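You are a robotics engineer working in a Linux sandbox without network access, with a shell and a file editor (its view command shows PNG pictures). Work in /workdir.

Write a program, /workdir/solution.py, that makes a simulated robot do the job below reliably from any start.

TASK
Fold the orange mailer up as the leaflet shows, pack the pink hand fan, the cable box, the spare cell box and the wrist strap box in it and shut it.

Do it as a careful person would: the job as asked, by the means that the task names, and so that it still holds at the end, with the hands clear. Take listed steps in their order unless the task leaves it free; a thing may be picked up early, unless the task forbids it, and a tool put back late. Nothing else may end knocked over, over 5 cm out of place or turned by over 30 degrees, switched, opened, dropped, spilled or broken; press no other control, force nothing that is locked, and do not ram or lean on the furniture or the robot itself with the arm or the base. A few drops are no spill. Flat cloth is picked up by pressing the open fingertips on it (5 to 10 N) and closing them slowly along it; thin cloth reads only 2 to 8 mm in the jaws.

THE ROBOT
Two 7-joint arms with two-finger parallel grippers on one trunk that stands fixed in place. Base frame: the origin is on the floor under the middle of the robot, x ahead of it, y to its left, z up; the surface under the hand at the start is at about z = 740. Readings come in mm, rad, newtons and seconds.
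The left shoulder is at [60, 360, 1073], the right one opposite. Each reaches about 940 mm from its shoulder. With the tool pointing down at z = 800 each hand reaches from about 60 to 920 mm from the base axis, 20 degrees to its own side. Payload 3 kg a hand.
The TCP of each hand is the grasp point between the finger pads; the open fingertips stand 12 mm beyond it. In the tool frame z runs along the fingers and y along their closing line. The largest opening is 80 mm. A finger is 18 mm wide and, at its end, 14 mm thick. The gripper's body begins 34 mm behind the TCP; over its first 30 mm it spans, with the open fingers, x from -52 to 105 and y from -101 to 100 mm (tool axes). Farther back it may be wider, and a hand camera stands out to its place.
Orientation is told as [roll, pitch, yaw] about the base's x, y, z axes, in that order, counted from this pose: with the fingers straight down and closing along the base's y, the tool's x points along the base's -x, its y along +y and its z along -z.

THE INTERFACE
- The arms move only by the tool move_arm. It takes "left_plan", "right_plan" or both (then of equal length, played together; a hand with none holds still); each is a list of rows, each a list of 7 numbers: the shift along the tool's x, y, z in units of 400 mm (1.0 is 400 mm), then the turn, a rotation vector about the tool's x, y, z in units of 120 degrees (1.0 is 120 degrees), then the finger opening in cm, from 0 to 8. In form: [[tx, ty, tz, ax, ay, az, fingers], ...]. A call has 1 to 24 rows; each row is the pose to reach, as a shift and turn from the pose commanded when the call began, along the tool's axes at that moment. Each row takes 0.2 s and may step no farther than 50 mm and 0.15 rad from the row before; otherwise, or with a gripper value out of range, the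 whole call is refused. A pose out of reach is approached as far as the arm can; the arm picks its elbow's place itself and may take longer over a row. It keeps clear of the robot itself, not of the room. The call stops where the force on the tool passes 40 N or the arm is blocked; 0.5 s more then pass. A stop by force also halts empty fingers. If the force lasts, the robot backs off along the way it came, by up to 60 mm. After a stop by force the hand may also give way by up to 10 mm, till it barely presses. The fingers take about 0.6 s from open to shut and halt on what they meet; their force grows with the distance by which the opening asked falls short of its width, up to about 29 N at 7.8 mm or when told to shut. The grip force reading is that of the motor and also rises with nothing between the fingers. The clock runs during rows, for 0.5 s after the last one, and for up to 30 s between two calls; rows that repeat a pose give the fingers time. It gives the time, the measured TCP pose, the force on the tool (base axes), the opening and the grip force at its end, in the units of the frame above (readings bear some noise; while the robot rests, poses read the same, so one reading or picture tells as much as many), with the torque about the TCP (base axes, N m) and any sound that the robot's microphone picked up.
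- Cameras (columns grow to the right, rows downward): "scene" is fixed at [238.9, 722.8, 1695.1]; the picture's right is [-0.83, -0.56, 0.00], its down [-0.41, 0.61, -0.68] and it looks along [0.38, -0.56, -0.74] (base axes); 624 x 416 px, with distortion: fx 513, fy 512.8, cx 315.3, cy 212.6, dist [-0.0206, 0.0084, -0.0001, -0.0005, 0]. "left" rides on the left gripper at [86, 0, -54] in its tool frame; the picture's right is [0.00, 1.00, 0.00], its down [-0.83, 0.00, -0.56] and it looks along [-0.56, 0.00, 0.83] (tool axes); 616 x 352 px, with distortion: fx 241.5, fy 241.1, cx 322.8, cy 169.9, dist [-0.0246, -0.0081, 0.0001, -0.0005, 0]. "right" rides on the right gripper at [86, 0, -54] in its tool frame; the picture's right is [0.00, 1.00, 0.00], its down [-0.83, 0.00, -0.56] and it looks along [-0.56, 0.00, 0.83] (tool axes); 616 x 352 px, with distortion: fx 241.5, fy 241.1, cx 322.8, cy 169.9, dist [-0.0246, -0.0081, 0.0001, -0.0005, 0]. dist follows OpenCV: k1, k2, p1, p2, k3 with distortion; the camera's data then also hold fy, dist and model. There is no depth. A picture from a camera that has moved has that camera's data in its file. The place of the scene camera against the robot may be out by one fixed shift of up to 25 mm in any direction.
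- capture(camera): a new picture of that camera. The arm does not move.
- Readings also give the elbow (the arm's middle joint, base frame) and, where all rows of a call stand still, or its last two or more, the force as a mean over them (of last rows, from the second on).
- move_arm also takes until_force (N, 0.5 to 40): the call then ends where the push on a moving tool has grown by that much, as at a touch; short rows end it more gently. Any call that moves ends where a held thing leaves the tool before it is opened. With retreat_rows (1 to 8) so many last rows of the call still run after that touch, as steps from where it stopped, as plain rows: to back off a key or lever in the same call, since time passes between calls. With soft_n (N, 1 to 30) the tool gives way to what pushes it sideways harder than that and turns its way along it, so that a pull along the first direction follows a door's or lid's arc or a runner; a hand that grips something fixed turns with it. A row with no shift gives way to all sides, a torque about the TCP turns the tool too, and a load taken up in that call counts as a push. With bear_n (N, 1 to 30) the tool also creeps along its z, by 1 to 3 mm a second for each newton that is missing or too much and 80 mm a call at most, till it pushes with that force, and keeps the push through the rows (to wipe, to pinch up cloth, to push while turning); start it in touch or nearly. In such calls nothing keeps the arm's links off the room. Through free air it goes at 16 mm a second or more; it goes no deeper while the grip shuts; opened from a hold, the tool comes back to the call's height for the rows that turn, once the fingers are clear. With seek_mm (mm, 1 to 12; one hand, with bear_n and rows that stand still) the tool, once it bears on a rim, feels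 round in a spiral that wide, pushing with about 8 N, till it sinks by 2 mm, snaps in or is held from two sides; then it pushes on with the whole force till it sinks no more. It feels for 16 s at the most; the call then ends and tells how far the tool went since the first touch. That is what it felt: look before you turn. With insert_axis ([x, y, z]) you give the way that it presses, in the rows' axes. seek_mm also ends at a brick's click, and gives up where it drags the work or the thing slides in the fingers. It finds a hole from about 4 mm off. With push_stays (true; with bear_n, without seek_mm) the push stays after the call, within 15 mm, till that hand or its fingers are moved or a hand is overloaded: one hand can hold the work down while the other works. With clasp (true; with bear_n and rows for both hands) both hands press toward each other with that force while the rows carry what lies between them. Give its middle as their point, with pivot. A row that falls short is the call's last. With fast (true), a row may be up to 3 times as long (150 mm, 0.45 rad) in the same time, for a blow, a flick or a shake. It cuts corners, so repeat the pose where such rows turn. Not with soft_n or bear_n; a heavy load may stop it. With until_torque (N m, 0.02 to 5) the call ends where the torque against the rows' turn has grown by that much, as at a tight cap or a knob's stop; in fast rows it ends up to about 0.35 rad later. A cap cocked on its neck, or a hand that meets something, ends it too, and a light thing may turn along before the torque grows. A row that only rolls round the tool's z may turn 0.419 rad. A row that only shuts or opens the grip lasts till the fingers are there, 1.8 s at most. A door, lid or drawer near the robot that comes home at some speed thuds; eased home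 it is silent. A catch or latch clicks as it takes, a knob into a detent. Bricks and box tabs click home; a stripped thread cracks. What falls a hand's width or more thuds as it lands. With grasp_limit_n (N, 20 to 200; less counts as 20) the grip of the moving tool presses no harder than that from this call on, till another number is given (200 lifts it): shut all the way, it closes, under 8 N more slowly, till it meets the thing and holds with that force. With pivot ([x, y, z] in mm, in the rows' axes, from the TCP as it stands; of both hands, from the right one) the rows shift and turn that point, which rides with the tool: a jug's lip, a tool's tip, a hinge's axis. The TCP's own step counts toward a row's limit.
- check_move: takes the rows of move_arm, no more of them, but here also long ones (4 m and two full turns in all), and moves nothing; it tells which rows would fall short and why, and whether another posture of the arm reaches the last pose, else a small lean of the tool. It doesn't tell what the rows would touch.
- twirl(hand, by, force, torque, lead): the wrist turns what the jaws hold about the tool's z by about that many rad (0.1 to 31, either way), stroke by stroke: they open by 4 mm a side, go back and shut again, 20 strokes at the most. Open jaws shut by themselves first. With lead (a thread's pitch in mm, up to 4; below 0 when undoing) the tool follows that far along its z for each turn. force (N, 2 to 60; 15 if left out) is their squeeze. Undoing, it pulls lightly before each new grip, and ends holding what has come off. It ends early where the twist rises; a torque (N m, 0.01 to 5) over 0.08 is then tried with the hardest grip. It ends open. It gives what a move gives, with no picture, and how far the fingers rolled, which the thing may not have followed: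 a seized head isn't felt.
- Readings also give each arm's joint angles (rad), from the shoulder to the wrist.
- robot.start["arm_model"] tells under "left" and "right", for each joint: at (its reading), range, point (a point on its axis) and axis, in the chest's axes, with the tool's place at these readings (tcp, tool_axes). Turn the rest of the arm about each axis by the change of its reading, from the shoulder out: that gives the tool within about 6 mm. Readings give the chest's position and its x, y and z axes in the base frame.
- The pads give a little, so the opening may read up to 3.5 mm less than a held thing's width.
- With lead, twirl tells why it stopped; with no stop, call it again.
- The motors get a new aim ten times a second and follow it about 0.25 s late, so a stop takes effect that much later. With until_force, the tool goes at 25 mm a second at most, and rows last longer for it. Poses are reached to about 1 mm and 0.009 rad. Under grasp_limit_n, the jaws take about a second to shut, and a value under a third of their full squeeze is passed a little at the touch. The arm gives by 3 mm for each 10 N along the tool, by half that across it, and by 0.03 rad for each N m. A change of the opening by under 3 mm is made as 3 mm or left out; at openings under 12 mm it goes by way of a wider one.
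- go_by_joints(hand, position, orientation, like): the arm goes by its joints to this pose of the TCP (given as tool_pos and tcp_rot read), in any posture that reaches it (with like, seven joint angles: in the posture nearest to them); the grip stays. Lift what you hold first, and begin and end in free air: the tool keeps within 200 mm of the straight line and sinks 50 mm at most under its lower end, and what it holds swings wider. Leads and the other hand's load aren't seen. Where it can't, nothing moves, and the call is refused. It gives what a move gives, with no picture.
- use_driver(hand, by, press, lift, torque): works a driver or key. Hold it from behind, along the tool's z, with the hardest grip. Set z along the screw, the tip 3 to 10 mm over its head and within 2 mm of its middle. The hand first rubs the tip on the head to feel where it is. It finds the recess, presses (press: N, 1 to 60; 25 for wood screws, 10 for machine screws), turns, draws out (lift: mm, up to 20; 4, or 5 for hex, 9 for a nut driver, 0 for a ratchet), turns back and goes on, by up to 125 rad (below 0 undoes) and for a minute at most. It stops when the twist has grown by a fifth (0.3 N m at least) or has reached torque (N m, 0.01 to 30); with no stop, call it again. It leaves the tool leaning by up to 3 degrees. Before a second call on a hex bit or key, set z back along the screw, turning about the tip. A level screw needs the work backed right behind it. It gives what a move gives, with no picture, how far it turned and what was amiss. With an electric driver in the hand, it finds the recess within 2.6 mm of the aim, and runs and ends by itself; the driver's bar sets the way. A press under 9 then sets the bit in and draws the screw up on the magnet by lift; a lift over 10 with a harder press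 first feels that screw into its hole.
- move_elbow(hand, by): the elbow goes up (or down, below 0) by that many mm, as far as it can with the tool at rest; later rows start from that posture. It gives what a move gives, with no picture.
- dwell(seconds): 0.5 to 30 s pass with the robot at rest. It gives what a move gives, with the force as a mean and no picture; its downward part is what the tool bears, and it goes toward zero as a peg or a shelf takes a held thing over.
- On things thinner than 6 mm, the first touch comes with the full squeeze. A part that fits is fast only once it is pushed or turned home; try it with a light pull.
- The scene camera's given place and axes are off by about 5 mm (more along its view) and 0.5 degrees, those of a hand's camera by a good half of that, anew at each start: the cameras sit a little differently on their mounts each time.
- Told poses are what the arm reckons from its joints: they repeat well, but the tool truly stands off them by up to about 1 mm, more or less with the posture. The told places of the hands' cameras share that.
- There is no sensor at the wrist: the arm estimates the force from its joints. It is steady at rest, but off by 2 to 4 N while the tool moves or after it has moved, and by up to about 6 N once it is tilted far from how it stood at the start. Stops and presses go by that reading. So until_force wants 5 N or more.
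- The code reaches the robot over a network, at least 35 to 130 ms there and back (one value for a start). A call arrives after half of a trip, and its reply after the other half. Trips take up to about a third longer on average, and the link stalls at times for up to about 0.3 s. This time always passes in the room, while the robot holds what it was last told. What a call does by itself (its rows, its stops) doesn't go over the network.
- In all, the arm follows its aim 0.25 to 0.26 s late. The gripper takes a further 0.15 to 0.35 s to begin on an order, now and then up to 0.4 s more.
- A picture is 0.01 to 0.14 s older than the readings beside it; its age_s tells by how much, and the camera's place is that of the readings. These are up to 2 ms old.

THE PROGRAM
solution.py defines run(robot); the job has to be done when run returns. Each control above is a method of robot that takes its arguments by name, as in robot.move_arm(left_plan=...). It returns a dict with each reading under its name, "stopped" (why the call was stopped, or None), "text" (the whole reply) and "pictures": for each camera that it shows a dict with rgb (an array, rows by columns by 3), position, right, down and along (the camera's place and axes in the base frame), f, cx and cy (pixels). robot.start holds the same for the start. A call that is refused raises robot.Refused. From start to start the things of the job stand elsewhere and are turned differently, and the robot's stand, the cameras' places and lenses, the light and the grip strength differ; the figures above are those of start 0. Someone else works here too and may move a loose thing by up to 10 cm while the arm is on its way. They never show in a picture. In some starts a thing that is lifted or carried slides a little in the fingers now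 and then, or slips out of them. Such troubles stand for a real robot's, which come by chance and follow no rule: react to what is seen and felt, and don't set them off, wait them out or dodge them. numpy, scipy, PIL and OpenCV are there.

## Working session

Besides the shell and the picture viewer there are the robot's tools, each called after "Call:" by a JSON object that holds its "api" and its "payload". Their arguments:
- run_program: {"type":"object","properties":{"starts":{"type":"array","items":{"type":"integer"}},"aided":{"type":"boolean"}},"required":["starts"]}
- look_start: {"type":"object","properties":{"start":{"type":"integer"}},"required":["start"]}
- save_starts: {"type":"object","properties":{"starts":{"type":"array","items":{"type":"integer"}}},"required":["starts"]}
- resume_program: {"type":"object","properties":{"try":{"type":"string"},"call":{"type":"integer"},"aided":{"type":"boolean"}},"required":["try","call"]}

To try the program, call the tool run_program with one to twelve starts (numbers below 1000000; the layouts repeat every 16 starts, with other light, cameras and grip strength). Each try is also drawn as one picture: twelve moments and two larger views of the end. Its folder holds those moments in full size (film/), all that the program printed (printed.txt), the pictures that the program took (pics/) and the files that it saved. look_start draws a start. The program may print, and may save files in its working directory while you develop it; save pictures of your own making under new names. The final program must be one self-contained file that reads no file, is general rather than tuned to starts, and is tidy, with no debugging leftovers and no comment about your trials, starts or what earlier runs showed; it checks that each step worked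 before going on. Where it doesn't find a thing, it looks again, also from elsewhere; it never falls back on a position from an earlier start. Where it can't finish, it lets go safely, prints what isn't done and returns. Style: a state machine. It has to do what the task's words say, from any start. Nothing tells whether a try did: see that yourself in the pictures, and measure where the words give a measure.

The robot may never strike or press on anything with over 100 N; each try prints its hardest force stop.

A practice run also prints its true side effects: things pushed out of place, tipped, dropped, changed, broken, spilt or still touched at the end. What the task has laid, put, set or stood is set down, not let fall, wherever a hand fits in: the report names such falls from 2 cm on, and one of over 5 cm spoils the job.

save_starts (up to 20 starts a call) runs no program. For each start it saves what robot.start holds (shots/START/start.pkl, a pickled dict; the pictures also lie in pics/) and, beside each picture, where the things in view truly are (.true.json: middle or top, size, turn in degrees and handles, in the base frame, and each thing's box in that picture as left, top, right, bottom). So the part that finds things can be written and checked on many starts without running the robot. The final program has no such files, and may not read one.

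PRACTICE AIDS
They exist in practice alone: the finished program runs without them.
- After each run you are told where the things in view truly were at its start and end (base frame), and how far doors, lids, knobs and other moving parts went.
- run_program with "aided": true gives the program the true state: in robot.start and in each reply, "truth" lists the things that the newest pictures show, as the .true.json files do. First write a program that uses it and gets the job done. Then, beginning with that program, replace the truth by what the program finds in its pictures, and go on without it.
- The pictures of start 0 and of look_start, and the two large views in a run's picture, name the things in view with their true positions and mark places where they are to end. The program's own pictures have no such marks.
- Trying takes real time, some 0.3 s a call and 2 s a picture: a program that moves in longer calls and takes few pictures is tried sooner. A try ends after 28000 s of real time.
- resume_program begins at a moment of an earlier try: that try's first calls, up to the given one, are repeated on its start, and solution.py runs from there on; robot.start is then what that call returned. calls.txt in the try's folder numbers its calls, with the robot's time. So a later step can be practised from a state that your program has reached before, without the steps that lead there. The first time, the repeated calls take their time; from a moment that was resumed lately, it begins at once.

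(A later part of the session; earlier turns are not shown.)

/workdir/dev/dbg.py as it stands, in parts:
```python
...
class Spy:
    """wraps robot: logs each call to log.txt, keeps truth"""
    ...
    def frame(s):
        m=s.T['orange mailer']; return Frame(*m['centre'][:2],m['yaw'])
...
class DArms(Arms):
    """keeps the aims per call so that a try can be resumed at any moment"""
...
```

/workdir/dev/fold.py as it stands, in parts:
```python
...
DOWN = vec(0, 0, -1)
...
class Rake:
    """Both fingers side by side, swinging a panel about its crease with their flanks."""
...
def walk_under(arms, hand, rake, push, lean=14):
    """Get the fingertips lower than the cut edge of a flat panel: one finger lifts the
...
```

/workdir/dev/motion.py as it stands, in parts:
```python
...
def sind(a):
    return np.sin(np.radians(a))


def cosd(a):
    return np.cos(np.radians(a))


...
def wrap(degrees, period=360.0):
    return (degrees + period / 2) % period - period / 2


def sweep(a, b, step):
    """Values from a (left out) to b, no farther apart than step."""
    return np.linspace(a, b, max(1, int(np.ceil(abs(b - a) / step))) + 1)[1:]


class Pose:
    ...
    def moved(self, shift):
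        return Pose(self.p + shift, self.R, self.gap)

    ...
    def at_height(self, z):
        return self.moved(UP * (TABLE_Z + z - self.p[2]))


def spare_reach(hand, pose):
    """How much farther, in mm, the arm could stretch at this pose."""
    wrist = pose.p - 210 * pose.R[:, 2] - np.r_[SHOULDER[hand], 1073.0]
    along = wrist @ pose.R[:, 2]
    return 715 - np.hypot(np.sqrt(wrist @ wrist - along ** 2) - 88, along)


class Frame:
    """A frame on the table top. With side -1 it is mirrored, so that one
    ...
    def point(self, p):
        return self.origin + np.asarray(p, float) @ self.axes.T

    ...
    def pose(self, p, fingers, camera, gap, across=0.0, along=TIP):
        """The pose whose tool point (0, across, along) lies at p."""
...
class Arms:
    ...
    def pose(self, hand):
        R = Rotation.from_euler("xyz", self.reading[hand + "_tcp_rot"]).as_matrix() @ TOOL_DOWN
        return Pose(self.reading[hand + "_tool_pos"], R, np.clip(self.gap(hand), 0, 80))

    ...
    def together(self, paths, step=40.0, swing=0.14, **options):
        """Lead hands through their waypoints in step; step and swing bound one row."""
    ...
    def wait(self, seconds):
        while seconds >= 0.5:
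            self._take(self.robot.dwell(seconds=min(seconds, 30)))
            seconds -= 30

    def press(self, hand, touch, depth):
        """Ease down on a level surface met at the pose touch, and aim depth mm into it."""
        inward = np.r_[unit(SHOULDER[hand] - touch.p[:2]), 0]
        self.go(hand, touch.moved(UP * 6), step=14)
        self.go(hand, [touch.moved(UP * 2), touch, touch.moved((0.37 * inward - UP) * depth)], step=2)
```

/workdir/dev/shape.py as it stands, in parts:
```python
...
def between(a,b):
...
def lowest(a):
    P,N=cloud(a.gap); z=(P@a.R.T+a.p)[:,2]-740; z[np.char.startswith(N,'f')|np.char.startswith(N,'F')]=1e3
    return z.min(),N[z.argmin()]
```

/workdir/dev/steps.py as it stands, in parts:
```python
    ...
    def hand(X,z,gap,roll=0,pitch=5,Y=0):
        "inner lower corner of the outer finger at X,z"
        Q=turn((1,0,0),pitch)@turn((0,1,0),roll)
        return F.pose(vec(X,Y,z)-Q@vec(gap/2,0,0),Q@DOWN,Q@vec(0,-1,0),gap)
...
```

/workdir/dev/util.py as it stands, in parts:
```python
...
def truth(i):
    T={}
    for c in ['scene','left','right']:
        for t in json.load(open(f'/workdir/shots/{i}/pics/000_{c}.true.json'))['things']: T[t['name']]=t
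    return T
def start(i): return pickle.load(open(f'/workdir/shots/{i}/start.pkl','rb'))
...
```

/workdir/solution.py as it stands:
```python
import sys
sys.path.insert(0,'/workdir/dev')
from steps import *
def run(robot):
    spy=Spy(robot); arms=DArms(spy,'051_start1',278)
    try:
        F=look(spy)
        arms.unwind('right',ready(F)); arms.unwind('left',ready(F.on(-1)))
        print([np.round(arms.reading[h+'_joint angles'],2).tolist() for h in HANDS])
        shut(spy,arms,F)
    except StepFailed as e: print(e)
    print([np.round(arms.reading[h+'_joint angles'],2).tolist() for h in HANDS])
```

View /workdir/v/a.png

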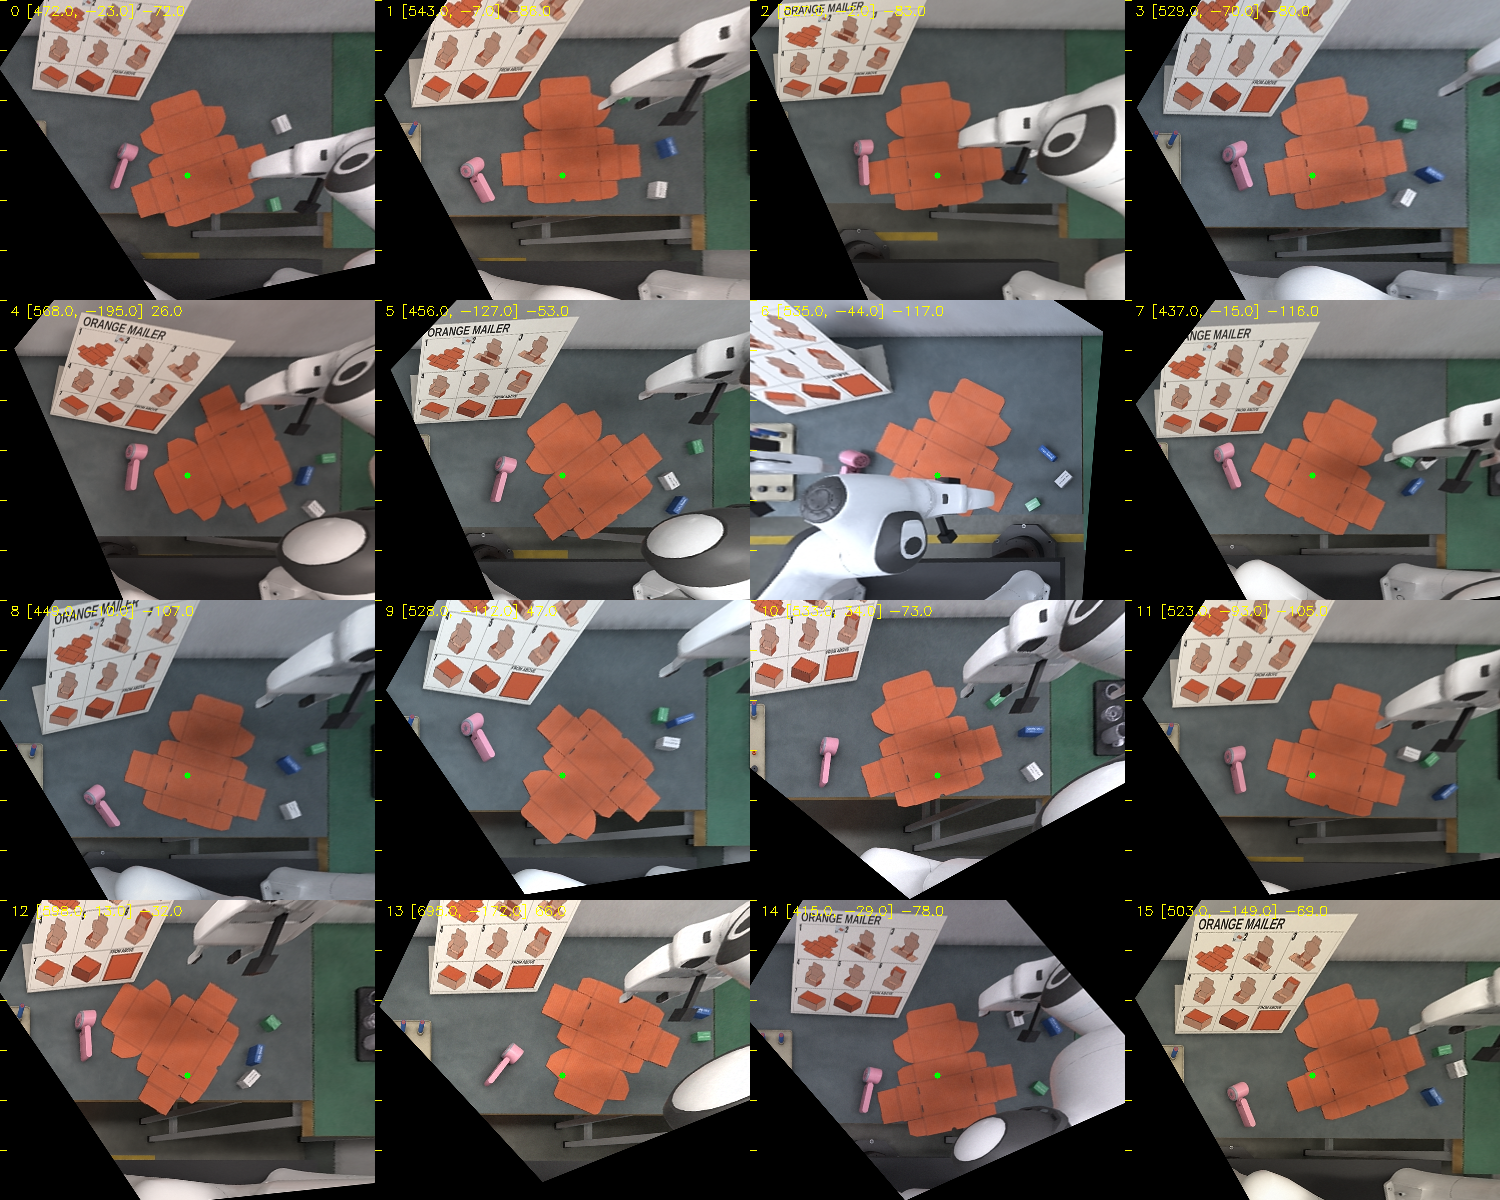

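```bash
cd /workdir/dev; python -c "
from util import *
for i in range(16):
    T=truth(i); s=start(i)
    print(i,'|'.join(f\"{n.replace('orange ','')[:12]} {int(t['centre'][0])},{int(t['centre'][1])},{t['yaw']:.0f}\" for n,t in T.items() if 'centre' in t and 'now' not in t and 'yaw' in t and 'goal' not in n))
print(T['mailer leaflet'])
"
```

```text
0 mailer 472,-23,-72|pink hand fa 521,294,-18|cable box 686,-324,23|spare cell b 523,-380,20|wrist strap  377,-296,16
1 mailer 543,-7,-86|pink hand fa 473,368,31|cable box 439,-328,-8|spare cell b 602,-362,18|wrist strap  810,-205,50
2 mailer 527,-2,-83|pink hand fa 553,292,5|cable box 605,-384,115|spare cell b 510,-324,-164|wrist strap  711,-302,172
3 mailer 529,-70,-80|pink hand fa 519,318,23|cable box 405,-319,150|spare cell b 495,-412,-121|wrist strap  686,-330,-100
4 mailer 568,-195,26|pink hand fa 511,243,-5|cable box 355,-462,-136|spare cell b 483,-420,161|wrist strap  550,-507,-84
5 mailer 456,-127,-53|pink hand fa 479,262,-13|cable box 478,-395,32|spare cell b 384,-424,145|wrist strap  610,-498,-165
6 mailer 535,-44,-117|pink hand fa 511,290,-20|cable box 484,-512,135|spare cell b 584,-453,48|wrist strap  388,-394,-59
7 mailer 437,-15,-116|pink hand fa 506,347,24|cable box 532,-436,131|spare cell b 432,-381,-42|wrist strap  533,-353,-120
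8 mailer 449,-10,-107|pink hand fa 357,358,38|cable box 349,-369,-157|spare cell b 522,-360,44|wrist strap  585,-467,107
9 mailer 528,-112,47|pink hand fa 613,361,32|cable box 598,-365,81|spare cell b 684,-410,109|wrist strap  705,-336,-9
10 mailer 533,34,-73|pink hand fa 520,448,-6|cable box 483,-345,-144|spare cell b 638,-340,-91|wrist strap  762,-208,129
11 mailer 523,-93,-105|pink hand fa 519,312,13|cable box 595,-372,-109|spare cell b 446,-511,-49|wrist strap  572,-454,133
12 mailer 598,13,-32|pink hand fa 634,424,5|cable box 476,-212,137|spare cell b 567,-235,168|wrist strap  692,-299,-134
13 mailer 695,-172,66|pink hand fa 522,263,-37|cable box 438,-464,-165|spare cell b 740,-499,-100|wrist strap  646,-516,93
14 mailer 415,-29,-78|pink hand fa 422,288,-11|cable box 707,-285,-163|spare cell b 678,-427,-146|wrist strap  438,-384,53
15 mailer 503,-149,-69|pink hand fa 370,307,25|cable box 518,-533,19|spare cell b 410,-436,-143|wrist strap  590,-476,-78Traceback (most recent call last):
  File "<string>", line 6, in <module>
    print(T['mailer leaflet'])
          ~^^^^^^^^^^^^^^^^^^
KeyError: 'mailer leaflet'
```

```bash
cd /workdir
cat > dev/exp_survey.py <<'E'
import sys
sys.path.insert(0,'/workdir/dev')
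from steps import *
import json
def flap_poses(F,name):
    crease,inward,length,inset,top={'front':(-69,1,75,115,148),'tuck':(278.7,-1,66,87,122)}[name]
    hold=F.pose((-15,crease+inward*inset,3+9*sind(21)),(0,-inward*sind(21),-cosd(21)),(0,inward,0),80)
    K=Rake(F,(5 if name=='front' else 20,crease),(0,inward),length)
    def at(a): return K.at(a,np.interp(a,[10,40,80,140],[8,15,27,38]),np.interp(a,[10,40],[5,13]),np.interp(a,[10,30],[6,3]))
    return hold,K,at,top
def shoot(spy,cams,tag):
    for c in cams:
        r=spy.capture(camera=c); p=dict(r['pictures'][c]); p['tag']=tag; p['cam']=c; p['T']=dict(spy.T); p['reading']={k:v for k,v in r.items() if k not in('pictures','truth','text')}
        pickle.dump(p,open(f'shot{spy.n:03d}.pkl','wb'))
def run(robot):
    spy=Spy(robot); arms=DArms(spy)
    B=Frame(500,0,-90)
    J=lambda: print([np.round(arms.reading[h+'_joint angles'][:3],1).tolist() for h in HANDS],file=spy.f)
    try:
        for k,(p,f,c) in enumerate((((230,-100,330),DOWN,(0,-1,0)),((300,20,260),(-sind(15),0,-cosd(15)),(1,0,0)),((250,60,330),DOWN,(0,1,0)))):
            arms.together({B.on(s).worker:B.on(s).pose(p,f,c,80) for s in (1,-1)}); shoot(spy,HANDS,f'survey{k}')
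        arms.together({B.on(s).worker:B.on(s).pose((300,50,150),DOWN,(1,0,0),80) for s in (1,-1)}); J()
        F=spy.frame(); th=wrap(F.yaw+90); side=-1 if th>0 else 1
        sp={}
        for name,s in (('front',-side),('tuck',side)):
            G=spy.frame().on(s); hold,K,at,top=flap_poses(G,name); w,h=G.worker,G.helper
            sp=min([spare_reach(w,at(a)) for a in (10,25,40,80)]+[spare_reach(h,hold.moved(UP*60)),spare_reach(h,hold)])
            if sp<12: continue
            arms.together({h:[hold.at_height(130),hold.moved(UP*40)],w:[K.pose(-K.length-10,130),K.pose(-K.length-10,40,skew=3)]}); J()
            shoot(spy,[w],'hover')
            arms.press(h,hold,12)
            off=walk_under(arms,w,K,13,8)
            arms.go(w,[at(a).moved(off) for a in list(sweep(10,40,4))+list(sweep(40,top,8))])
            arms.wait(12); key='F' if name=='front' else 'tuck'; m=spy.A.get(key)
            arms.go(w,[at(a).moved(off) for a in sweep(top,55,10)]); J()
            arms.together({h:hold.at_height(130),w:at(55).at_height(130)})
            C=Frame(*G.point((0,30,0))[:2],-90)
            arms.together({B.on(s).worker:C.on(s).pose((300,0,260),(-sind(15),0,-cosd(15)),(1,0,0),80) for s in (1,-1)}); shoot(spy,HANDS,name); J()
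            print(name,w,'spare',round(sp),'max',m,'rest',spy.A.get(key),off.round(1))
    except StepFailed as e: print(e)
E
cp dev/exp_survey.py solution.py; cd dev; python -c "
from exp_survey import *
F=Frame(500,0,-90)
for n in ('front','tuck'):
    hold,K,at,top=flap_poses(F,n)
    print(n,[ (a,round(shape.between(hold,at(a))[0])) for a in (10,40,80,100,top)],shape.lowest(hold),min(shape.lowest(at(a)) for a in range(10,top,5)), shape.between(hold.at_height(130),K.pose(-K.length-10,130)),shape.between(hold.at_height(130),at(55).at_height(130)))
"
```

```text
front [(10, 120), (40, 115), (80, 98), (100, 76), (148, 43)] (np.float64(23.677922006986137), np.str_('cam')) (np.float64(16.44467782184688), np.str_('cam')) (np.float64(128.88079094622765), 'block/block') (np.float64(102.45743390174917), 'block/block')
tuck [(10, 83), (40, 80), (80, 68), (100, 54), (122, 40)] (np.float64(23.677922006986137), np.str_('cam')) (np.float64(34.265066661252604), np.str_('cam')) (np.float64(91.88079094622765), 'block/block') (np.float64(69.29701134801735), 'block/block')
```

Call:
{"api": "run_program", "payload": {"starts": [16,17,18,19,20,21,22,23], "aided": true}}

```text
start 16: the program ran to its end; ended at 55 s after 27 calls; force stops 0; side effects: none; picture: runs/054_start16/film.png
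truly, at the start (base frame, mm): orange mailer middle [472.0, -23.0, 741.0], turned -72.0 degrees; pink hand fan middle [521.0, 294.0, 765.0], turned -18.0 degrees; orange mailer inside top [476.0, -22.0, 743.0], turned -72.0 degrees; cable box middle [686.0, -324.0, 750.0], turned 23.0 degrees; spare cell box middle [523.0, -380.0, 752.0], turned 20.0 degrees; wrist strap box middle [377.0, -296.0, 749.0], turned 16.0 degrees; orange mailer left outer wall middle [425.0, 120.0, 741.0], turned to 0.0 degrees (shut 90.0, open 0.0); orange mailer left back ear middle [527.0, 144.0, 741.0], turned to 0.0 degrees (shut 90.0, open 0.0); orange mailer back wall middle [574.0, 10.0, 741.0], turned to -0.0 degrees (shut 90.0, open 0.0); orange mailer left wall top middle [412.0, 159.0, 741.0], turned to 0.0 degrees (shut 90.0, open 0.0); orange mailer left front ear middle [328.0, 77.0, 741.0], turned to -0.0 degrees (shut 90.0, open 0.0); orange mailer front wall middle [371.0, -57.0, 741.0], turned to 0.0 degrees (shut 90.0, open 0.0); orange mailer left inner wall middle [399.0, 197.0, 741.0], turned to 0.0 degrees (shut 90.0, open 0.0); orange mailer left lid wing middle [632.0, 168.0, 741.0], turned to 0.0 degrees (shut 90.0, open 0.0); orange mailer lid middle [673.0, 44.0, 741.0], turned to -0.0 degrees (shut 90.0, open 0.0); orange mailer right inner wall middle [546.0, -244.0, 741.0], turned to 0.0 degrees (shut 90.0, open 0.0)
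truly, at the end (base frame, mm): orange mailer middle [475.0, -22.0, 741.0], turned -71.0 degrees; pink hand fan middle [521.0, 294.0, 765.0], turned -18.0 degrees; orange mailer inside top [479.0, -21.0, 743.0], turned -71.0 degrees; cable box middle [686.0, -324.0, 750.0], turned 23.0 degrees; spare cell box middle [523.0, -380.0, 752.0], turned 20.0 degrees; wrist strap box middle [377.0, -296.0, 749.0], turned 16.0 degrees; orange mailer right front ear middle [448.0, -180.0, 777.0], turned to -7.1 degrees (shut 90.0, open 0.0); orange mailer right inner wall middle [549.0, -242.0, 742.0], turned to -0.0 degrees (shut 90.0, open 0.0); orange mailer right wall top middle [536.0, -204.0, 742.0], turned to 0.0 degrees (shut 90.0, open 0.0); orange mailer left inner wall middle [400.0, 198.0, 742.0], turned to -0.0 degrees (shut 90.0, open 0.0); orange mailer left back ear middle [529.0, 146.0, 742.0], turned to 0.0 degrees (shut 90.0, open 0.0); orange mailer right outer wall middle [523.0, -165.0, 742.0], turned to 0.0 degrees (shut 90.0, open 0.0); orange mailer left wall top middle [413.0, 160.0, 742.0], turned to 0.0 degrees (shut 90.0, open 0.0); orange mailer left lid wing middle [634.0, 170.0, 742.0], turned to 0.0 degrees (shut 90.0, open 0.0); orange mailer left outer wall middle [426.0, 121.0, 742.0], turned to 0.0 degrees (shut 90.0, open 0.0); orange mailer left front ear middle [357.0, 87.0, 777.0], turned to -7.1 degrees (shut 90.0, open 0.0)
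truly, parts that move: orange mailer left outer wall turns from 90 (shut) to 0 (open) degrees: 0 at the start, 0 to 0 on the way, 0 at the end; orange mailer left back ear turns from 90 (shut) to 0 (open) degrees: 0 at the start, 0 to 0 on the way, 0 at the end; orange mailer back wall turns from 90 (shut) to 0 (open) degrees: -0 at the start, -0 to -0 on the way, 0 at the end; orange mailer left wall top turns from 90 (shut) to 0 (open) degrees: 0 at the start, 0 to 0 on the way, 0 at the end; orange mailer left front ear turns from 90 (shut) to 0 (open) degrees: -0 at the start, -18.5 to -0 on the way, -7.1 at the end; orange mailer front wall turns from 90 (shut) to 0 (open) degrees: 0 at the start, 0 to 143.3 on the way, 85.1 at the end; orange mailer left inner wall turns from 90 (shut) to 0 (open) degrees: 0 at the start, 0 to 0 on the way, -0 at the end; orange mailer left lid wing turns from 90 (shut) to 0 (open) degrees: 0 at the start, 0 to 0 on the way, 0 at the end
front right spare 170 max 143.3 rest 85.1 [-0.6 -0.2 -1.1]

start 17: the program ran to its end; ended at 54 s after 26 calls; force stops 0; side effects: none; picture: runs/054_start17/film.png
truly, at the start (base frame, mm): orange mailer middle [543.0, -7.0, 741.0], turned -86.0 degrees; pink hand fan middle [473.0, 368.0, 765.0], turned 31.0 degrees; orange mailer inside top [547.0, -7.0, 743.0], turned -86.0 degrees; cable box middle [439.0, -328.0, 750.0], turned -8.0 degrees; spare cell box middle [602.0, -362.0, 752.0], turned 18.0 degrees; wrist strap box middle [810.0, -205.0, 749.0], turned 50.0 degrees; orange mailer right inner wall middle [557.0, -239.0, 741.0], turned to 0.0 degrees (shut 90.0, open 0.0); orange mailer right front ear middle [446.0, -154.0, 741.0], turned to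 -0.0 degrees (shut 90.0, open 0.0); orange mailer right wall top middle [555.0, -198.0, 741.0], turned to 0.0 degrees (shut 90.0, open 0.0); orange mailer left outer wall middle [534.0, 144.0, 741.0], turned to 0.0 degrees (shut 90.0, open 0.0); orange mailer left wall top middle [531.0, 185.0, 741.0], turned to 0.0 degrees (shut 90.0, open 0.0); orange mailer left inner wall middle [529.0, 225.0, 741.0], turned to 0.0 degrees (shut 90.0, open 0.0); orange mailer right outer wall middle [552.0, -158.0, 741.0], turned to -0.0 degrees (shut 90.0, open 0.0); orange mailer left front ear middle [429.0, 128.0, 741.0], turned to -0.0 degrees (shut 90.0, open 0.0); orange mailer left back ear middle [639.0, 141.0, 741.0], turned to 0.0 degrees (shut 90.0, open 0.0); orange mailer front wall middle [437.0, -13.0, 741.0], turned to 0.0 degrees (shut 90.0, open 0.0)
truly, at the end (base frame, mm): orange mailer middle [546.0, -6.0, 741.0], turned -86.0 degrees; pink hand fan middle [473.0, 368.0, 765.0], turned 31.0 degrees; orange mailer inside top [550.0, -6.0, 743.0], turned -86.0 degrees; cable box middle [439.0, -328.0, 750.0], turned -8.0 degrees; spare cell box middle [602.0, -362.0, 752.0], turned 18.0 degrees; wrist strap box middle [810.0, -205.0, 749.0], turned 50.0 degrees; orange mailer right inner wall middle [562.0, -238.0, 742.0], turned to 0.0 degrees (shut 90.0, open 0.0); orange mailer left inner wall middle [530.0, 225.0, 742.0], turned to -0.0 degrees (shut 90.0, open 0.0); orange mailer right wall top middle [559.0, -198.0, 742.0], turned to 0.0 degrees (shut 90.0, open 0.0); orange mailer left wall top middle [533.0, 185.0, 742.0], turned to 0.0 degrees (shut 90.0, open 0.0); orange mailer right front ear middle [481.0, -152.0, 777.0], turned to -5.4 degrees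 (shut 90.0, open 0.0); orange mailer left front ear middle [461.0, 129.0, 777.0], turned to -5.4 degrees (shut 90.0, open 0.0); orange mailer right outer wall middle [557.0, -157.0, 742.0], turned to 0.0 degrees (shut 90.0, open 0.0); orange mailer left outer wall middle [536.0, 144.0, 742.0], turned to 0.0 degrees (shut 90.0, open 0.0); orange mailer left back ear middle [641.0, 142.0, 742.0], turned to 0.0 degrees (shut 90.0, open 0.0); orange mailer right back ear middle [661.0, -140.0, 742.0], turned to 0.0 degrees (shut 90.0, open 0.0)
truly, parts that move: orange mailer right inner wall turns from 90 (shut) to 0 (open) degrees: 0 at the start, 0 to 0 on the way, 0 at the end; orange mailer right front ear turns from 90 (shut) to 0 (open) degrees: -0 at the start, -16.7 to -0 on the way, -5.4 at the end; orange mailer right wall top turns from 90 (shut) to 0 (open) degrees: 0 at the start, 0 to 0 on the way, 0 at the end; orange mailer left outer wall turns from 90 (shut) to 0 (open) degrees: 0 at the start, 0 to 0 on the way, 0 at the end; orange mailer left wall top turns from 90 (shut) to 0 (open) degrees: 0 at the start, 0 to 0 on the way, 0 at the end; orange mailer left inner wall turns from 90 (shut) to 0 (open) degrees: 0 at the start, 0 to 0 on the way, -0 at the end; orange mailer right outer wall turns from 90 (shut) to 0 (open) degrees: -0 at the start, -0 to -0 on the way, 0 at the end; orange mailer left front ear turns from 90 (shut) to 0 (open) degrees: -0 at the start, -16.7 to -0 on the way, -5.4 at the end
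front right spare 94 max 142.6 rest 84.7 [-0.  -0.   0.3]

start 18: the program ran to its end; ended at 55 s after 27 calls; force stops 0; side effects: none; picture: runs/054_start18/film.png
truly, at the start (base frame, mm): orange mailer middle [527.0, -2.0, 741.0], turned -83.0 degrees; pink hand fan middle [553.0, 292.0, 765.0], turned 5.0 degrees; orange mailer inside top [531.0, -2.0, 743.0], turned -83.0 degrees; cable box middle [605.0, -384.0, 750.0], turned 115.0 degrees; spare cell box middle [510.0, -324.0, 752.0], turned -164.0 degrees; wrist strap box middle [711.0, -302.0, 749.0], turned 172.0 degrees; orange mailer right inner wall middle [556.0, -232.0, 741.0], turned to 0.0 degrees (shut 90.0, open 0.0); orange mailer left lid wing middle [722.0, 154.0, 741.0], turned to 0.0 degrees (shut 90.0, open 0.0); orange mailer left back ear middle [614.0, 151.0, 741.0], turned to 0.0 degrees (shut 90.0, open 0.0); orange mailer right front ear middle [441.0, -155.0, 741.0], turned to -0.0 degrees (shut 90.0, open 0.0); orange mailer lid middle [737.0, 24.0, 741.0], turned to 0.0 degrees (shut 90.0, open 0.0); orange mailer back wall middle [633.0, 11.0, 741.0], turned to -0.0 degrees (shut 90.0, open 0.0); orange mailer right wall top middle [551.0, -192.0, 741.0], turned to 0.0 degrees (shut 90.0, open 0.0); orange mailer right outer wall middle [546.0, -152.0, 741.0], turned to 0.0 degrees (shut 90.0, open 0.0); orange mailer left outer wall middle [509.0, 148.0, 741.0], turned to 0.0 degrees (shut 90.0, open 0.0); orange mailer tuck flap middle [838.0, 37.0, 741.0], turned to -0.0 degrees (shut 90.0, open 0.0)
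truly, at the end (base frame, mm): orange mailer middle [529.0, -2.0, 742.0], turned -82.0 degrees; pink hand fan middle [553.0, 292.0, 765.0], turned 5.0 degrees; orange mailer inside top [533.0, -1.0, 743.0], turned -82.0 degrees; cable box middle [605.0, -384.0, 750.0], turned 115.0 degrees; spare cell box middle [510.0, -324.0, 752.0], turned -164.0 degrees; wrist strap box middle [711.0, -302.0, 749.0], turned 172.0 degrees; orange mailer right inner wall middle [559.0, -232.0, 742.0], turned to -0.0 degrees (shut 90.0, open 0.0); orange mailer left inner wall middle [499.0, 228.0, 742.0], turned to 0.0 degrees (shut 90.0, open 0.0); orange mailer right front ear middle [471.0, -151.0, 777.0], turned to -11.9 degrees (shut 90.0, open 0.0); orange mailer right wall top middle [554.0, -192.0, 742.0], turned to 0.0 degrees (shut 90.0, open 0.0); orange mailer left wall top middle [504.0, 188.0, 742.0], turned to 0.0 degrees (shut 90.0, open 0.0); orange mailer right outer wall middle [549.0, -152.0, 742.0], turned to -0.0 degrees (shut 90.0, open 0.0); orange mailer left back ear middle [615.0, 152.0, 742.0], turned to 0.0 degrees (shut 90.0, open 0.0); orange mailer left outer wall middle [509.0, 148.0, 742.0], turned to 0.0 degrees (shut 90.0, open 0.0); orange mailer left front ear middle [434.0, 127.0, 777.0], turned to -11.9 degrees (shut 90.0, open 0.0); orange mailer right back ear middle [652.0, -128.0, 742.0], turned to 0.0 degrees (shut 90.0, open 0.0)
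truly, parts that move: orange mailer right inner wall turns from 90 (shut) to 0 (open) degrees: 0 at the start, 0 to 0 on the way, -0 at the end; orange mailer left lid wing turns from 90 (shut) to 0 (open) degrees: 0 at the start, 0 to 0 on the way, 0 at the end; orange mailer left back ear turns from 90 (shut) to 0 (open) degrees: 0 at the start, 0 to 0 on the way, 0 at the end; orange mailer right front ear turns from 90 (shut) to 0 (open) degrees: -0 at the start, -26.1 to -0 on the way, -11.9 at the end; orange mailer lid turns from 90 (shut) to 0 (open) degrees: 0 at the start, 0 to 0 on the way, 0 at the end; orange mailer back wall turns from 90 (shut) to 0 (open) degrees: -0 at the start, -0 to -0 on the way, -0 at the end; orange mailer right wall top turns from 90 (shut) to 0 (open) degrees: 0 at the start, 0 to 0 on the way, 0 at the end; orange mailer right outer wall turns from 90 (shut) to 0 (open) degrees: 0 at the start, 0 to 0 on the way, -0 at the end
front right spare 115 max 146.0 rest 86.8 [ 1.6  0.2 -1.7]

start 19: the program ran to its end; ended at 33 s after 21 calls; force stops 1, the hardest at 40 N; side effects: sample box is still touched; picture: runs/054_start19/film.png
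truly, at the start (base frame, mm): orange mailer middle [529.0, -70.0, 741.0], turned -80.0 degrees; pink hand fan middle [519.0, 318.0, 765.0], turned 23.0 degrees; orange mailer inside top [533.0, -69.0, 743.0], turned -80.0 degrees; cable box middle [405.0, -319.0, 750.0], turned 150.0 degrees; spare cell box middle [495.0, -412.0, 752.0], turned -121.0 degrees; wrist strap box middle [686.0, -330.0, 749.0], turned -100.0 degrees; orange mailer left back ear middle [608.0, 88.0, 741.0], turned to 0.0 degrees (shut 90.0, open 0.0); orange mailer back wall middle [634.0, -51.0, 741.0], turned to -0.0 degrees (shut 90.0, open 0.0); orange mailer left outer wall middle [502.0, 79.0, 741.0], turned to 0.0 degrees (shut 90.0, open 0.0); orange mailer left lid wing middle [715.0, 97.0, 741.0], turned to 0.0 degrees (shut 90.0, open 0.0); orange mailer left wall top middle [495.0, 119.0, 741.0], turned to 0.0 degrees (shut 90.0, open 0.0); orange mailer lid middle [737.0, -32.0, 741.0], turned to -0.0 degrees (shut 90.0, open 0.0); orange mailer left inner wall middle [488.0, 159.0, 741.0], turned to 0.0 degrees (shut 90.0, open 0.0); orange mailer right inner wall middle [571.0, -298.0, 741.0], turned to 0.0 degrees (shut 90.0, open 0.0); orange mailer left front ear middle [401.0, 50.0, 741.0], turned to -0.0 degrees (shut 90.0, open 0.0); orange mailer right front ear middle [451.0, -228.0, 741.0], turned to -0.0 degrees (shut 90.0, open 0.0)
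truly, at the end (base frame, mm): orange mailer middle [542.0, -68.0, 741.0], turned -79.0 degrees; pink hand fan middle [519.0, 318.0, 765.0], turned 23.0 degrees; orange mailer inside top [546.0, -68.0, 743.0], turned -79.0 degrees; cable box middle [405.0, -319.0, 750.0], turned 150.0 degrees; spare cell box middle [495.0, -412.0, 752.0], turned -121.0 degrees; wrist strap box middle [686.0, -330.0, 749.0], turned -100.0 degrees; orange mailer front wall middle [439.0, -88.0, 751.0], turned to 14.0 degrees (shut 90.0, open 0.0); orange mailer back wall middle [647.0, -48.0, 742.0], turned to 0.0 degrees (shut 90.0, open 0.0); orange mailer left outer wall middle [513.0, 80.0, 742.0], turned to 0.0 degrees (shut 90.0, open 0.0); orange mailer left back ear middle [618.0, 90.0, 742.0], turned to 0.1 degrees (shut 90.0, open 0.0); orange mailer right front ear middle [466.0, -227.0, 750.0], turned to -0.0 degrees (shut 90.0, open 0.0); orange mailer left front ear middle [413.0, 51.0, 750.0], turned to -0.0 degrees (shut 90.0, open 0.0); orange mailer right back ear middle [672.0, -187.0, 742.0], turned to 0.1 degrees (shut 90.0, open 0.0); orange mailer right outer wall middle [571.0, -217.0, 742.0], turned to 0.0 degrees (shut 90.0, open 0.0); orange mailer lid middle [750.0, -28.0, 741.0], turned to -0.0 degrees (shut 90.0, open 0.0); orange mailer left wall top middle [506.0, 120.0, 742.0], turned to 0.0 degrees (shut 90.0, open 0.0)
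truly, parts that move: orange mailer left back ear turns from 90 (shut) to 0 (open) degrees: 0 at the start, 0 to 0.1 on the way, 0.1 at the end; orange mailer back wall turns from 90 (shut) to 0 (open) degrees: -0 at the start, -0 to -0 on the way, 0 at the end; orange mailer left outer wall turns from 90 (shut) to 0 (open) degrees: 0 at the start, 0 to 0 on the way, 0 at the end; orange mailer left lid wing turns from 90 (shut) to 0 (open) degrees: 0 at the start, 0 to 0 on the way, 0 at the end; orange mailer left wall top turns from 90 (shut) to 0 (open) degrees: 0 at the start, 0 to 0 on the way, 0 at the end; orange mailer lid turns from 90 (shut) to 0 (open) degrees: -0 at the start, -0 to -0 on the way, -0 at the end; orange mailer left inner wall turns from 90 (shut) to 0 (open) degrees: 0 at the start, 0 to 0 on the way, 0 at the end; orange mailer right inner wall turns from 90 (shut) to 0 (open) degrees: 0 at the start, 0 to 0 on the way, 0 at the end
stopped in row 10 (left hand): the force on the tool passed its limit at 40 N (the readings are from after the stop); the commanded pose is now the measured one

start 20: the program ran to its end; ended at 75 s after 38 calls; force stops 1, the hardest at 40 N; side effects: sample box lid is still touched; sample box flap is still touched; picture: runs/054_start20/film.png
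truly, at the start (base frame, mm): orange mailer middle [568.0, -195.0, 741.0], turned 26.0 degrees; pink hand fan middle [511.0, 243.0, 765.0], turned -5.0 degrees; orange mailer inside top [566.0, -192.0, 743.0], turned 26.0 degrees; cable box middle [355.0, -462.0, 750.0], turned -136.0 degrees; spare cell box middle [483.0, -420.0, 752.0], turned 161.0 degrees; wrist strap box middle [550.0, -507.0, 749.0], turned -84.0 degrees; orange mailer lid middle [476.0, -5.0, 741.0], turned to 0.0 degrees (shut 90.0, open 0.0); orange mailer back wall middle [521.0, -99.0, 741.0], turned to -0.0 degrees (shut 90.0, open 0.0); orange mailer tuck flap middle [432.0, 86.0, 741.0], turned to -0.0 degrees (shut 90.0, open 0.0); orange mailer left lid wing middle [358.0, -61.0, 741.0], turned to 0.0 degrees (shut 90.0, open 0.0); orange mailer right lid wing middle [593.0, 53.0, 741.0], turned to 0.0 degrees (shut 90.0, open 0.0); orange mailer left back ear middle [395.0, -162.0, 741.0], turned to 0.0 degrees (shut 90.0, open 0.0); orange mailer right back ear middle [649.0, -39.0, 741.0], turned to 0.0 degrees (shut 90.0, open 0.0); orange mailer left front ear middle [486.0, -351.0, 741.0], turned to -0.0 degrees (shut 90.0, open 0.0); orange mailer left inner wall middle [359.0, -296.0, 741.0], turned to 0.0 degrees (shut 90.0, open 0.0); head barrel middle [461.0, -801.0, 762.0], turned -86.0 degrees
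truly, at the end (base frame, mm): orange mailer middle [570.0, -196.0, 741.0], turned 26.0 degrees; pink hand fan middle [511.0, 243.0, 765.0], turned -5.0 degrees; orange mailer lid middle [476.0, -7.0, 745.0], turned to 3.1 degrees (shut 90.0, open 0.0); orange mailer tuck flap middle [434.0, 78.0, 769.0], turned to 32.2 degrees (shut 90.0, open 0.0); orange mailer back wall middle [523.0, -101.0, 741.0], turned to -0.0 degrees (shut 90.0, open 0.0); orange mailer right lid wing middle [592.0, 52.0, 745.0], turned to 0.1 degrees (shut 90.0, open 0.0); orange mailer left lid wing middle [359.0, -65.0, 745.0], turned to 0.1 degrees (shut 90.0, open 0.0); orange mailer right back ear middle [650.0, -39.0, 742.0], turned to 0.0 degrees (shut 90.0, open 0.0); orange mailer left back ear middle [397.0, -165.0, 742.0], turned to 0.0 degrees (shut 90.0, open 0.0); orange mailer right outer wall middle [705.0, -129.0, 742.0], turned to 0.0 degrees (shut 90.0, open 0.0); orange mailer left outer wall middle [435.0, -264.0, 742.0], turned to 0.0 degrees (shut 90.0, open 0.0); orange mailer right wall top middle [742.0, -111.0, 742.0], turned to -0.0 degrees (shut 90.0, open 0.0); orange mailer front wall middle [602.0, -261.0, 779.0], turned to 84.7 degrees (shut 90.0, open 0.0); orange mailer right inner wall middle [778.0, -93.0, 742.0], turned to -0.0 degrees (shut 90.0, open 0.0); orange mailer right front ear middle [730.0, -202.0, 777.0], turned to -6.4 degrees (shut 90.0, open 0.0); mailer leaflet middle [778.0, 336.0, 873.0], turned -100.0 degrees
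truly, parts that move: orange mailer lid turns from 90 (shut) to 0 (open) degrees: 0 at the start, 0 to 3.1 on the way, 3.1 at the end; orange mailer back wall turns from 90 (shut) to 0 (open) degrees: -0 at the start, -0 to -0 on the way, -0 at the end; orange mailer tuck flap turns from 90 (shut) to 0 (open) degrees: -0 at the start, -0 to 32.2 on the way, 32.2 at the end; orange mailer left lid wing turns from 90 (shut) to 0 (open) degrees: 0 at the start, 0 to 0.1 on the way, 0.1 at the end; orange mailer right lid wing turns from 90 (shut) to 0 (open) degrees: 0 at the start, 0 to 0.1 on the way, 0.1 at the end; orange mailer left back ear turns from 90 (shut) to 0 (open) degrees: 0 at the start, 0 to 0 on the way, 0 at the end; orange mailer right back ear turns from 90 (shut) to 0 (open) degrees: 0 at the start, 0 to 0 on the way, 0 at the end; orange mailer left front ear turns from 90 (shut) to 0 (open) degrees: -0 at the start, -17.6 to -0 on the way, -6.4 at the end
front right spare 150 max 142.9 rest 84.9 [-0.8  1.6  1.1]
stopped in row 11 (left hand): the force on the tool passed its limit at 40 N (the readings are from after the stop); the commanded pose is now the measured one

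start 21: the program ran to its end; ended at 32 s after 22 calls; force stops 0; side effects: sample box is still touched; sample box front is still touched; picture: runs/054_start21/film.png
truly, at the start (base frame, mm): orange mailer middle [456.0, -127.0, 741.0], turned -53.0 degrees; pink hand fan middle [479.0, 262.0, 765.0], turned -13.0 degrees; orange mailer inside top [460.0, -124.0, 743.0], turned -53.0 degrees; cable box middle [478.0, -395.0, 750.0], turned 32.0 degrees; spare cell box middle [384.0, -424.0, 752.0], turned 145.0 degrees; wrist strap box middle [610.0, -498.0, 749.0], turned -165.0 degrees; orange mailer lid middle [626.0, 0.0, 741.0], turned to -0.0 degrees (shut 90.0, open 0.0); orange mailer tuck flap middle [707.0, 60.0, 741.0], turned to -0.0 degrees (shut 90.0, open 0.0); orange mailer right lid wing middle [705.0, -104.0, 741.0], turned to 0.0 degrees (shut 90.0, open 0.0); orange mailer left lid wing middle [549.0, 105.0, 741.0], turned to 0.0 degrees (shut 90.0, open 0.0); orange mailer back wall middle [542.0, -63.0, 741.0], turned to -0.0 degrees (shut 90.0, open 0.0); orange mailer right front ear middle [457.0, -303.0, 741.0], turned to -0.0 degrees (shut 90.0, open 0.0); orange mailer right inner wall middle [595.0, -313.0, 741.0], turned to 0.0 degrees (shut 90.0, open 0.0); orange mailer right wall top middle [571.0, -280.0, 741.0], turned to 0.0 degrees (shut 90.0, open 0.0); orange mailer right back ear middle [625.0, -177.0, 741.0], turned to 0.0 degrees (shut 90.0, open 0.0); orange mailer left back ear middle [456.0, 50.0, 741.0], turned to 0.0 degrees (shut 90.0, open 0.0)
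truly, at the end (base frame, mm): orange mailer middle [459.0, -125.0, 742.0], turned -53.0 degrees; pink hand fan middle [479.0, 262.0, 765.0], turned -13.0 degrees; orange mailer inside top [462.0, -123.0, 744.0], turned -53.0 degrees; cable box middle [478.0, -395.0, 750.0], turned 32.0 degrees; spare cell box middle [384.0, -424.0, 752.0], turned 145.0 degrees; wrist strap box middle [610.0, -498.0, 749.0], turned -165.0 degrees; orange mailer front wall middle [394.0, -174.0, 779.0], turned to 70.9 degrees (shut 90.0, open 0.0); orange mailer back wall middle [544.0, -60.0, 741.0], turned to 0.8 degrees (shut 90.0, open 0.0); orange mailer left back ear middle [457.0, 51.0, 742.0], turned to 0.0 degrees (shut 90.0, open 0.0); orange mailer right front ear middle [480.0, -286.0, 778.0], turned to 0.0 degrees (shut 90.0, open 0.0); orange mailer left outer wall middle [367.0, -5.0, 743.0], turned to 0.3 degrees (shut 90.0, open 0.0); orange mailer left front ear middle [309.0, -61.0, 778.0], turned to -0.0 degrees (shut 90.0, open 0.0); orange mailer lid middle [627.0, 3.0, 742.0], turned to 0.0 degrees (shut 90.0, open 0.0); orange mailer right back ear middle [628.0, -174.0, 742.0], turned to 0.0 degrees (shut 90.0, open 0.0); orange mailer right outer wall middle [550.0, -245.0, 743.0], turned to 0.4 degrees (shut 90.0, open 0.0); orange mailer left wall top middle [343.0, 28.0, 743.0], turned to -0.0 degrees (shut 90.0, open 0.0)
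truly, parts that move: orange mailer lid turns from 90 (shut) to 0 (open) degrees: -0 at the start, -0 to -0 on the way, 0 at the end; orange mailer tuck flap turns from 90 (shut) to 0 (open) degrees: -0 at the start, -0 to -0 on the way, -0 at the end; orange mailer right lid wing turns from 90 (shut) to 0 (open) degrees: 0 at the start, 0 to 0 on the way, 0 at the end; orange mailer left lid wing turns from 90 (shut) to 0 (open) degrees: 0 at the start, 0 to 0 on the way, 0 at the end; orange mailer back wall turns from 90 (shut) to 0 (open) degrees: -0 at the start, -0 to 0.8 on the way, 0.8 at the end; orange mailer right front ear turns from 90 (shut) to 0 (open) degrees: -0 at the start, -0 to -0 on the way, 0 at the end; orange mailer right inner wall turns from 90 (shut) to 0 (open) degrees: 0 at the start, 0 to 0 on the way, 0 at the end; orange mailer right wall top turns from 90 (shut) to 0 (open) degrees: 0 at the start, 0 to 0 on the way, 0 at the end
a pose was out of reach

start 22: the program ran to its end; ended at 34 s after 21 calls; force stops 1, the hardest at 40 N; side effects: sample box is still touched; picture: runs/054_start22/film.png
truly, at the start (base frame, mm): orange mailer middle [535.0, -44.0, 741.0], turned -117.0 degrees; pink hand fan middle [511.0, 290.0, 765.0], turned -20.0 degrees; orange mailer inside top [539.0, -46.0, 743.0], turned -117.0 degrees; cable box middle [484.0, -512.0, 750.0], turned 135.0 degrees; spare cell box middle [584.0, -453.0, 752.0], turned 48.0 degrees; wrist strap box middle [388.0, -394.0, 749.0], turned -59.0 degrees; orange mailer right inner wall middle [430.0, -251.0, 741.0], turned to 0.0 degrees (shut 90.0, open 0.0); orange mailer right wall top middle [448.0, -215.0, 741.0], turned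 to 0.0 degrees (shut 90.0, open 0.0); orange mailer left back ear middle [693.0, 35.0, 741.0], turned to 0.0 degrees (shut 90.0, open 0.0); orange mailer left outer wall middle [603.0, 91.0, 741.0], turned to 0.0 degrees (shut 90.0, open 0.0); orange mailer left wall top middle [622.0, 127.0, 741.0], turned to 0.0 degrees (shut 90.0, open 0.0); orange mailer right outer wall middle [467.0, -179.0, 741.0], turned to -0.0 degrees (shut 90.0, open 0.0); orange mailer left inner wall middle [640.0, 163.0, 741.0], turned to 0.0 degrees (shut 90.0, open 0.0); orange mailer left lid wing middle [783.0, -24.0, 741.0], turned to 0.0 degrees (shut 90.0, open 0.0); orange mailer right back ear middle [565.0, -217.0, 741.0], turned to 0.0 degrees (shut 90.0, open 0.0); orange mailer back wall middle [630.0, -92.0, 741.0], turned to -0.0 degrees (shut 90.0, open 0.0)
truly, at the end (base frame, mm): orange mailer middle [543.0, -47.0, 741.0], turned -118.0 degrees; pink hand fan middle [511.0, 290.0, 765.0], turned -20.0 degrees; orange mailer inside top [546.0, -49.0, 743.0], turned -118.0 degrees; cable box middle [484.0, -512.0, 750.0], turned 135.0 degrees; spare cell box middle [584.0, -453.0, 752.0], turned 48.0 degrees; wrist strap box middle [388.0, -394.0, 749.0], turned -59.0 degrees; orange mailer front wall middle [449.0, 2.0, 748.0], turned to 9.3 degrees (shut 90.0, open 0.0); orange mailer back wall middle [637.0, -96.0, 742.0], turned to 0.1 degrees (shut 90.0, open 0.0); orange mailer right back ear middle [571.0, -221.0, 742.0], turned to 0.0 degrees (shut 90.0, open 0.0); orange mailer right outer wall middle [473.0, -181.0, 742.0], turned to 0.1 degrees (shut 90.0, open 0.0); orange mailer left front ear middle [515.0, 127.0, 747.0], turned to -0.0 degrees (shut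 90.0, open 0.0); orange mailer right front ear middle [384.0, -124.0, 747.0], turned to -0.0 degrees (shut 90.0, open 0.0); orange mailer lid middle [730.0, -144.0, 742.0], turned to -0.1 degrees (shut 90.0, open 0.0); orange mailer left back ear middle [701.0, 30.0, 742.0], turned to 0.1 degrees (shut 90.0, open 0.0); orange mailer left outer wall middle [612.0, 87.0, 742.0], turned to 0.2 degrees (shut 90.0, open 0.0); orange mailer right wall top middle [454.0, -217.0, 742.0], turned to -0.0 degrees (shut 90.0, open 0.0)
truly, parts that move: orange mailer right inner wall turns from 90 (shut) to 0 (open) degrees: 0 at the start, 0 to 0 on the way, 0 at the end; orange mailer right wall top turns from 90 (shut) to 0 (open) degrees: 0 at the start, 0 to 0 on the way, -0 at the end; orange mailer left back ear turns from 90 (shut) to 0 (open) degrees: 0 at the start, 0 to 0.1 on the way, 0.1 at the end; orange mailer left outer wall turns from 90 (shut) to 0 (open) degrees: 0 at the start, 0 to 0.2 on the way, 0.2 at the end; orange mailer left wall top turns from 90 (shut) to 0 (open) degrees: 0 at the start, 0 to 0 on the way, 0 at the end; orange mailer right outer wall turns from 90 (shut) to 0 (open) degrees: -0 at the start, -0 to 0.1 on the way, 0.1 at the end; orange mailer left inner wall turns from 90 (shut) to 0 (open) degrees: 0 at the start, 0 to 0 on the way, 0 at the end; orange mailer left lid wing turns from 90 (shut) to 0 (open) degrees: 0 at the start, 0 to 0 on the way, 0 at the end
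stopped in row 8 (right hand): the force on the tool passed its limit at 40 N (the readings are from after the stop); the commanded pose is now the measured one

start 23: the program ran to its end; ended at 27 s after 20 calls; force stops 1, the hardest at 40 N; side effects: sample box is still touched; picture: runs/054_start23/film.png
truly, at the start (base frame, mm): orange mailer middle [437.0, -15.0, 741.0], turned -116.0 degrees; pink hand fan middle [506.0, 347.0, 765.0], turned 24.0 degrees; orange mailer inside top [440.0, -17.0, 743.0], turned -116.0 degrees; cable box middle [532.0, -436.0, 750.0], turned 131.0 degrees; spare cell box middle [432.0, -381.0, 752.0], turned -42.0 degrees; wrist strap box middle [533.0, -353.0, 749.0], turned -120.0 degrees; orange mailer left outer wall middle [504.0, 120.0, 741.0], turned to 0.0 degrees (shut 90.0, open 0.0); orange mailer left wall top middle [522.0, 157.0, 741.0], turned to 0.0 degrees (shut 90.0, open 0.0); orange mailer left front ear middle [405.0, 158.0, 741.0], turned to -0.0 degrees (shut 90.0, open 0.0); orange mailer left back ear middle [594.0, 65.0, 741.0], turned to 0.0 degrees (shut 90.0, open 0.0); orange mailer left inner wall middle [540.0, 193.0, 741.0], turned to 0.0 degrees (shut 90.0, open 0.0); orange mailer front wall middle [341.0, 32.0, 741.0], turned to 0.0 degrees (shut 90.0, open 0.0); orange mailer back wall middle [532.0, -62.0, 741.0], turned to -0.0 degrees (shut 90.0, open 0.0); orange mailer right lid wing middle [569.0, -226.0, 741.0], turned to 0.0 degrees (shut 90.0, open 0.0); orange mailer left lid wing middle [685.0, 8.0, 741.0], turned to 0.0 degrees (shut 90.0, open 0.0); orange mailer right back ear middle [468.0, -188.0, 741.0], turned to 0.0 degrees (shut 90.0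, open 0.0)
truly, at the end (base frame, mm): orange mailer middle [438.0, -16.0, 741.0], turned -116.0 degrees; pink hand fan middle [506.0, 347.0, 765.0], turned 24.0 degrees; orange mailer inside top [442.0, -18.0, 743.0], turned -116.0 degrees; cable box middle [532.0, -436.0, 750.0], turned 131.0 degrees; spare cell box middle [432.0, -381.0, 752.0], turned -42.0 degrees; wrist strap box middle [533.0, -353.0, 749.0], turned -120.0 degrees; orange mailer front wall middle [343.0, 31.0, 742.0], turned to 1.0 degrees (shut 90.0, open 0.0); orange mailer back wall middle [534.0, -63.0, 741.0], turned to -0.0 degrees (shut 90.0, open 0.0); orange mailer right back ear middle [470.0, -189.0, 742.0], turned to 0.0 degrees (shut 90.0, open 0.0); orange mailer left front ear middle [407.0, 157.0, 742.0], turned to 0.0 degrees (shut 90.0, open 0.0); orange mailer right outer wall middle [372.0, -152.0, 742.0], turned to 0.0 degrees (shut 90.0, open 0.0); orange mailer right front ear middle [281.0, -96.0, 742.0], turned to -0.0 degrees (shut 90.0, open 0.0); orange mailer lid middle [628.0, -110.0, 742.0], turned to 0.0 degrees (shut 90.0, open 0.0); orange mailer left back ear middle [595.0, 64.0, 742.0], turned to 0.0 degrees (shut 90.0, open 0.0); orange mailer left outer wall middle [505.0, 119.0, 742.0], turned to 0.0 degrees (shut 90.0, open 0.0); orange mailer right wall top middle [353.0, -188.0, 742.0], turned to -0.0 degrees (shut 90.0, open 0.0)
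truly, parts that move: orange mailer left outer wall turns from 90 (shut) to 0 (open) degrees: 0 at the start, 0 to 0 on the way, 0 at the end; orange mailer left wall top turns from 90 (shut) to 0 (open) degrees: 0 at the start, 0 to 0 on the way, 0 at the end; orange mailer left front ear turns from 90 (shut) to 0 (open) degrees: -0 at the start, -0 to -0 on the way, 0 at the end; orange mailer left back ear turns from 90 (shut) to 0 (open) degrees: 0 at the start, 0 to 0 on the way, 0 at the end; orange mailer left inner wall turns from 90 (shut) to 0 (open) degrees: 0 at the start, 0 to 0 on the way, 0 at the end; orange mailer front wall turns from 90 (shut) to 0 (open) degrees: 0 at the start, 0 to 1 on the way, 1 at the end; orange mailer back wall turns from 90 (shut) to 0 (open) degrees: -0 at the start, -0 to -0 on the way, -0 at the end; orange mailer right lid wing turns from 90 (shut) to 0 (open) degrees: 0 at the start, 0 to 0 on the way, 0 at the end
stopped in row 6 (right hand): the force on the tool passed its limit at 40 N (the readings are from after the stop); the commanded pose is now the measured one
```

```bash
cd /workdir; ls runs | tail -9
```

```text
053_start1
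054_start16
054_start17
054_start18
054_start19
054_start20
054_start21
054_start22
054_start23
```

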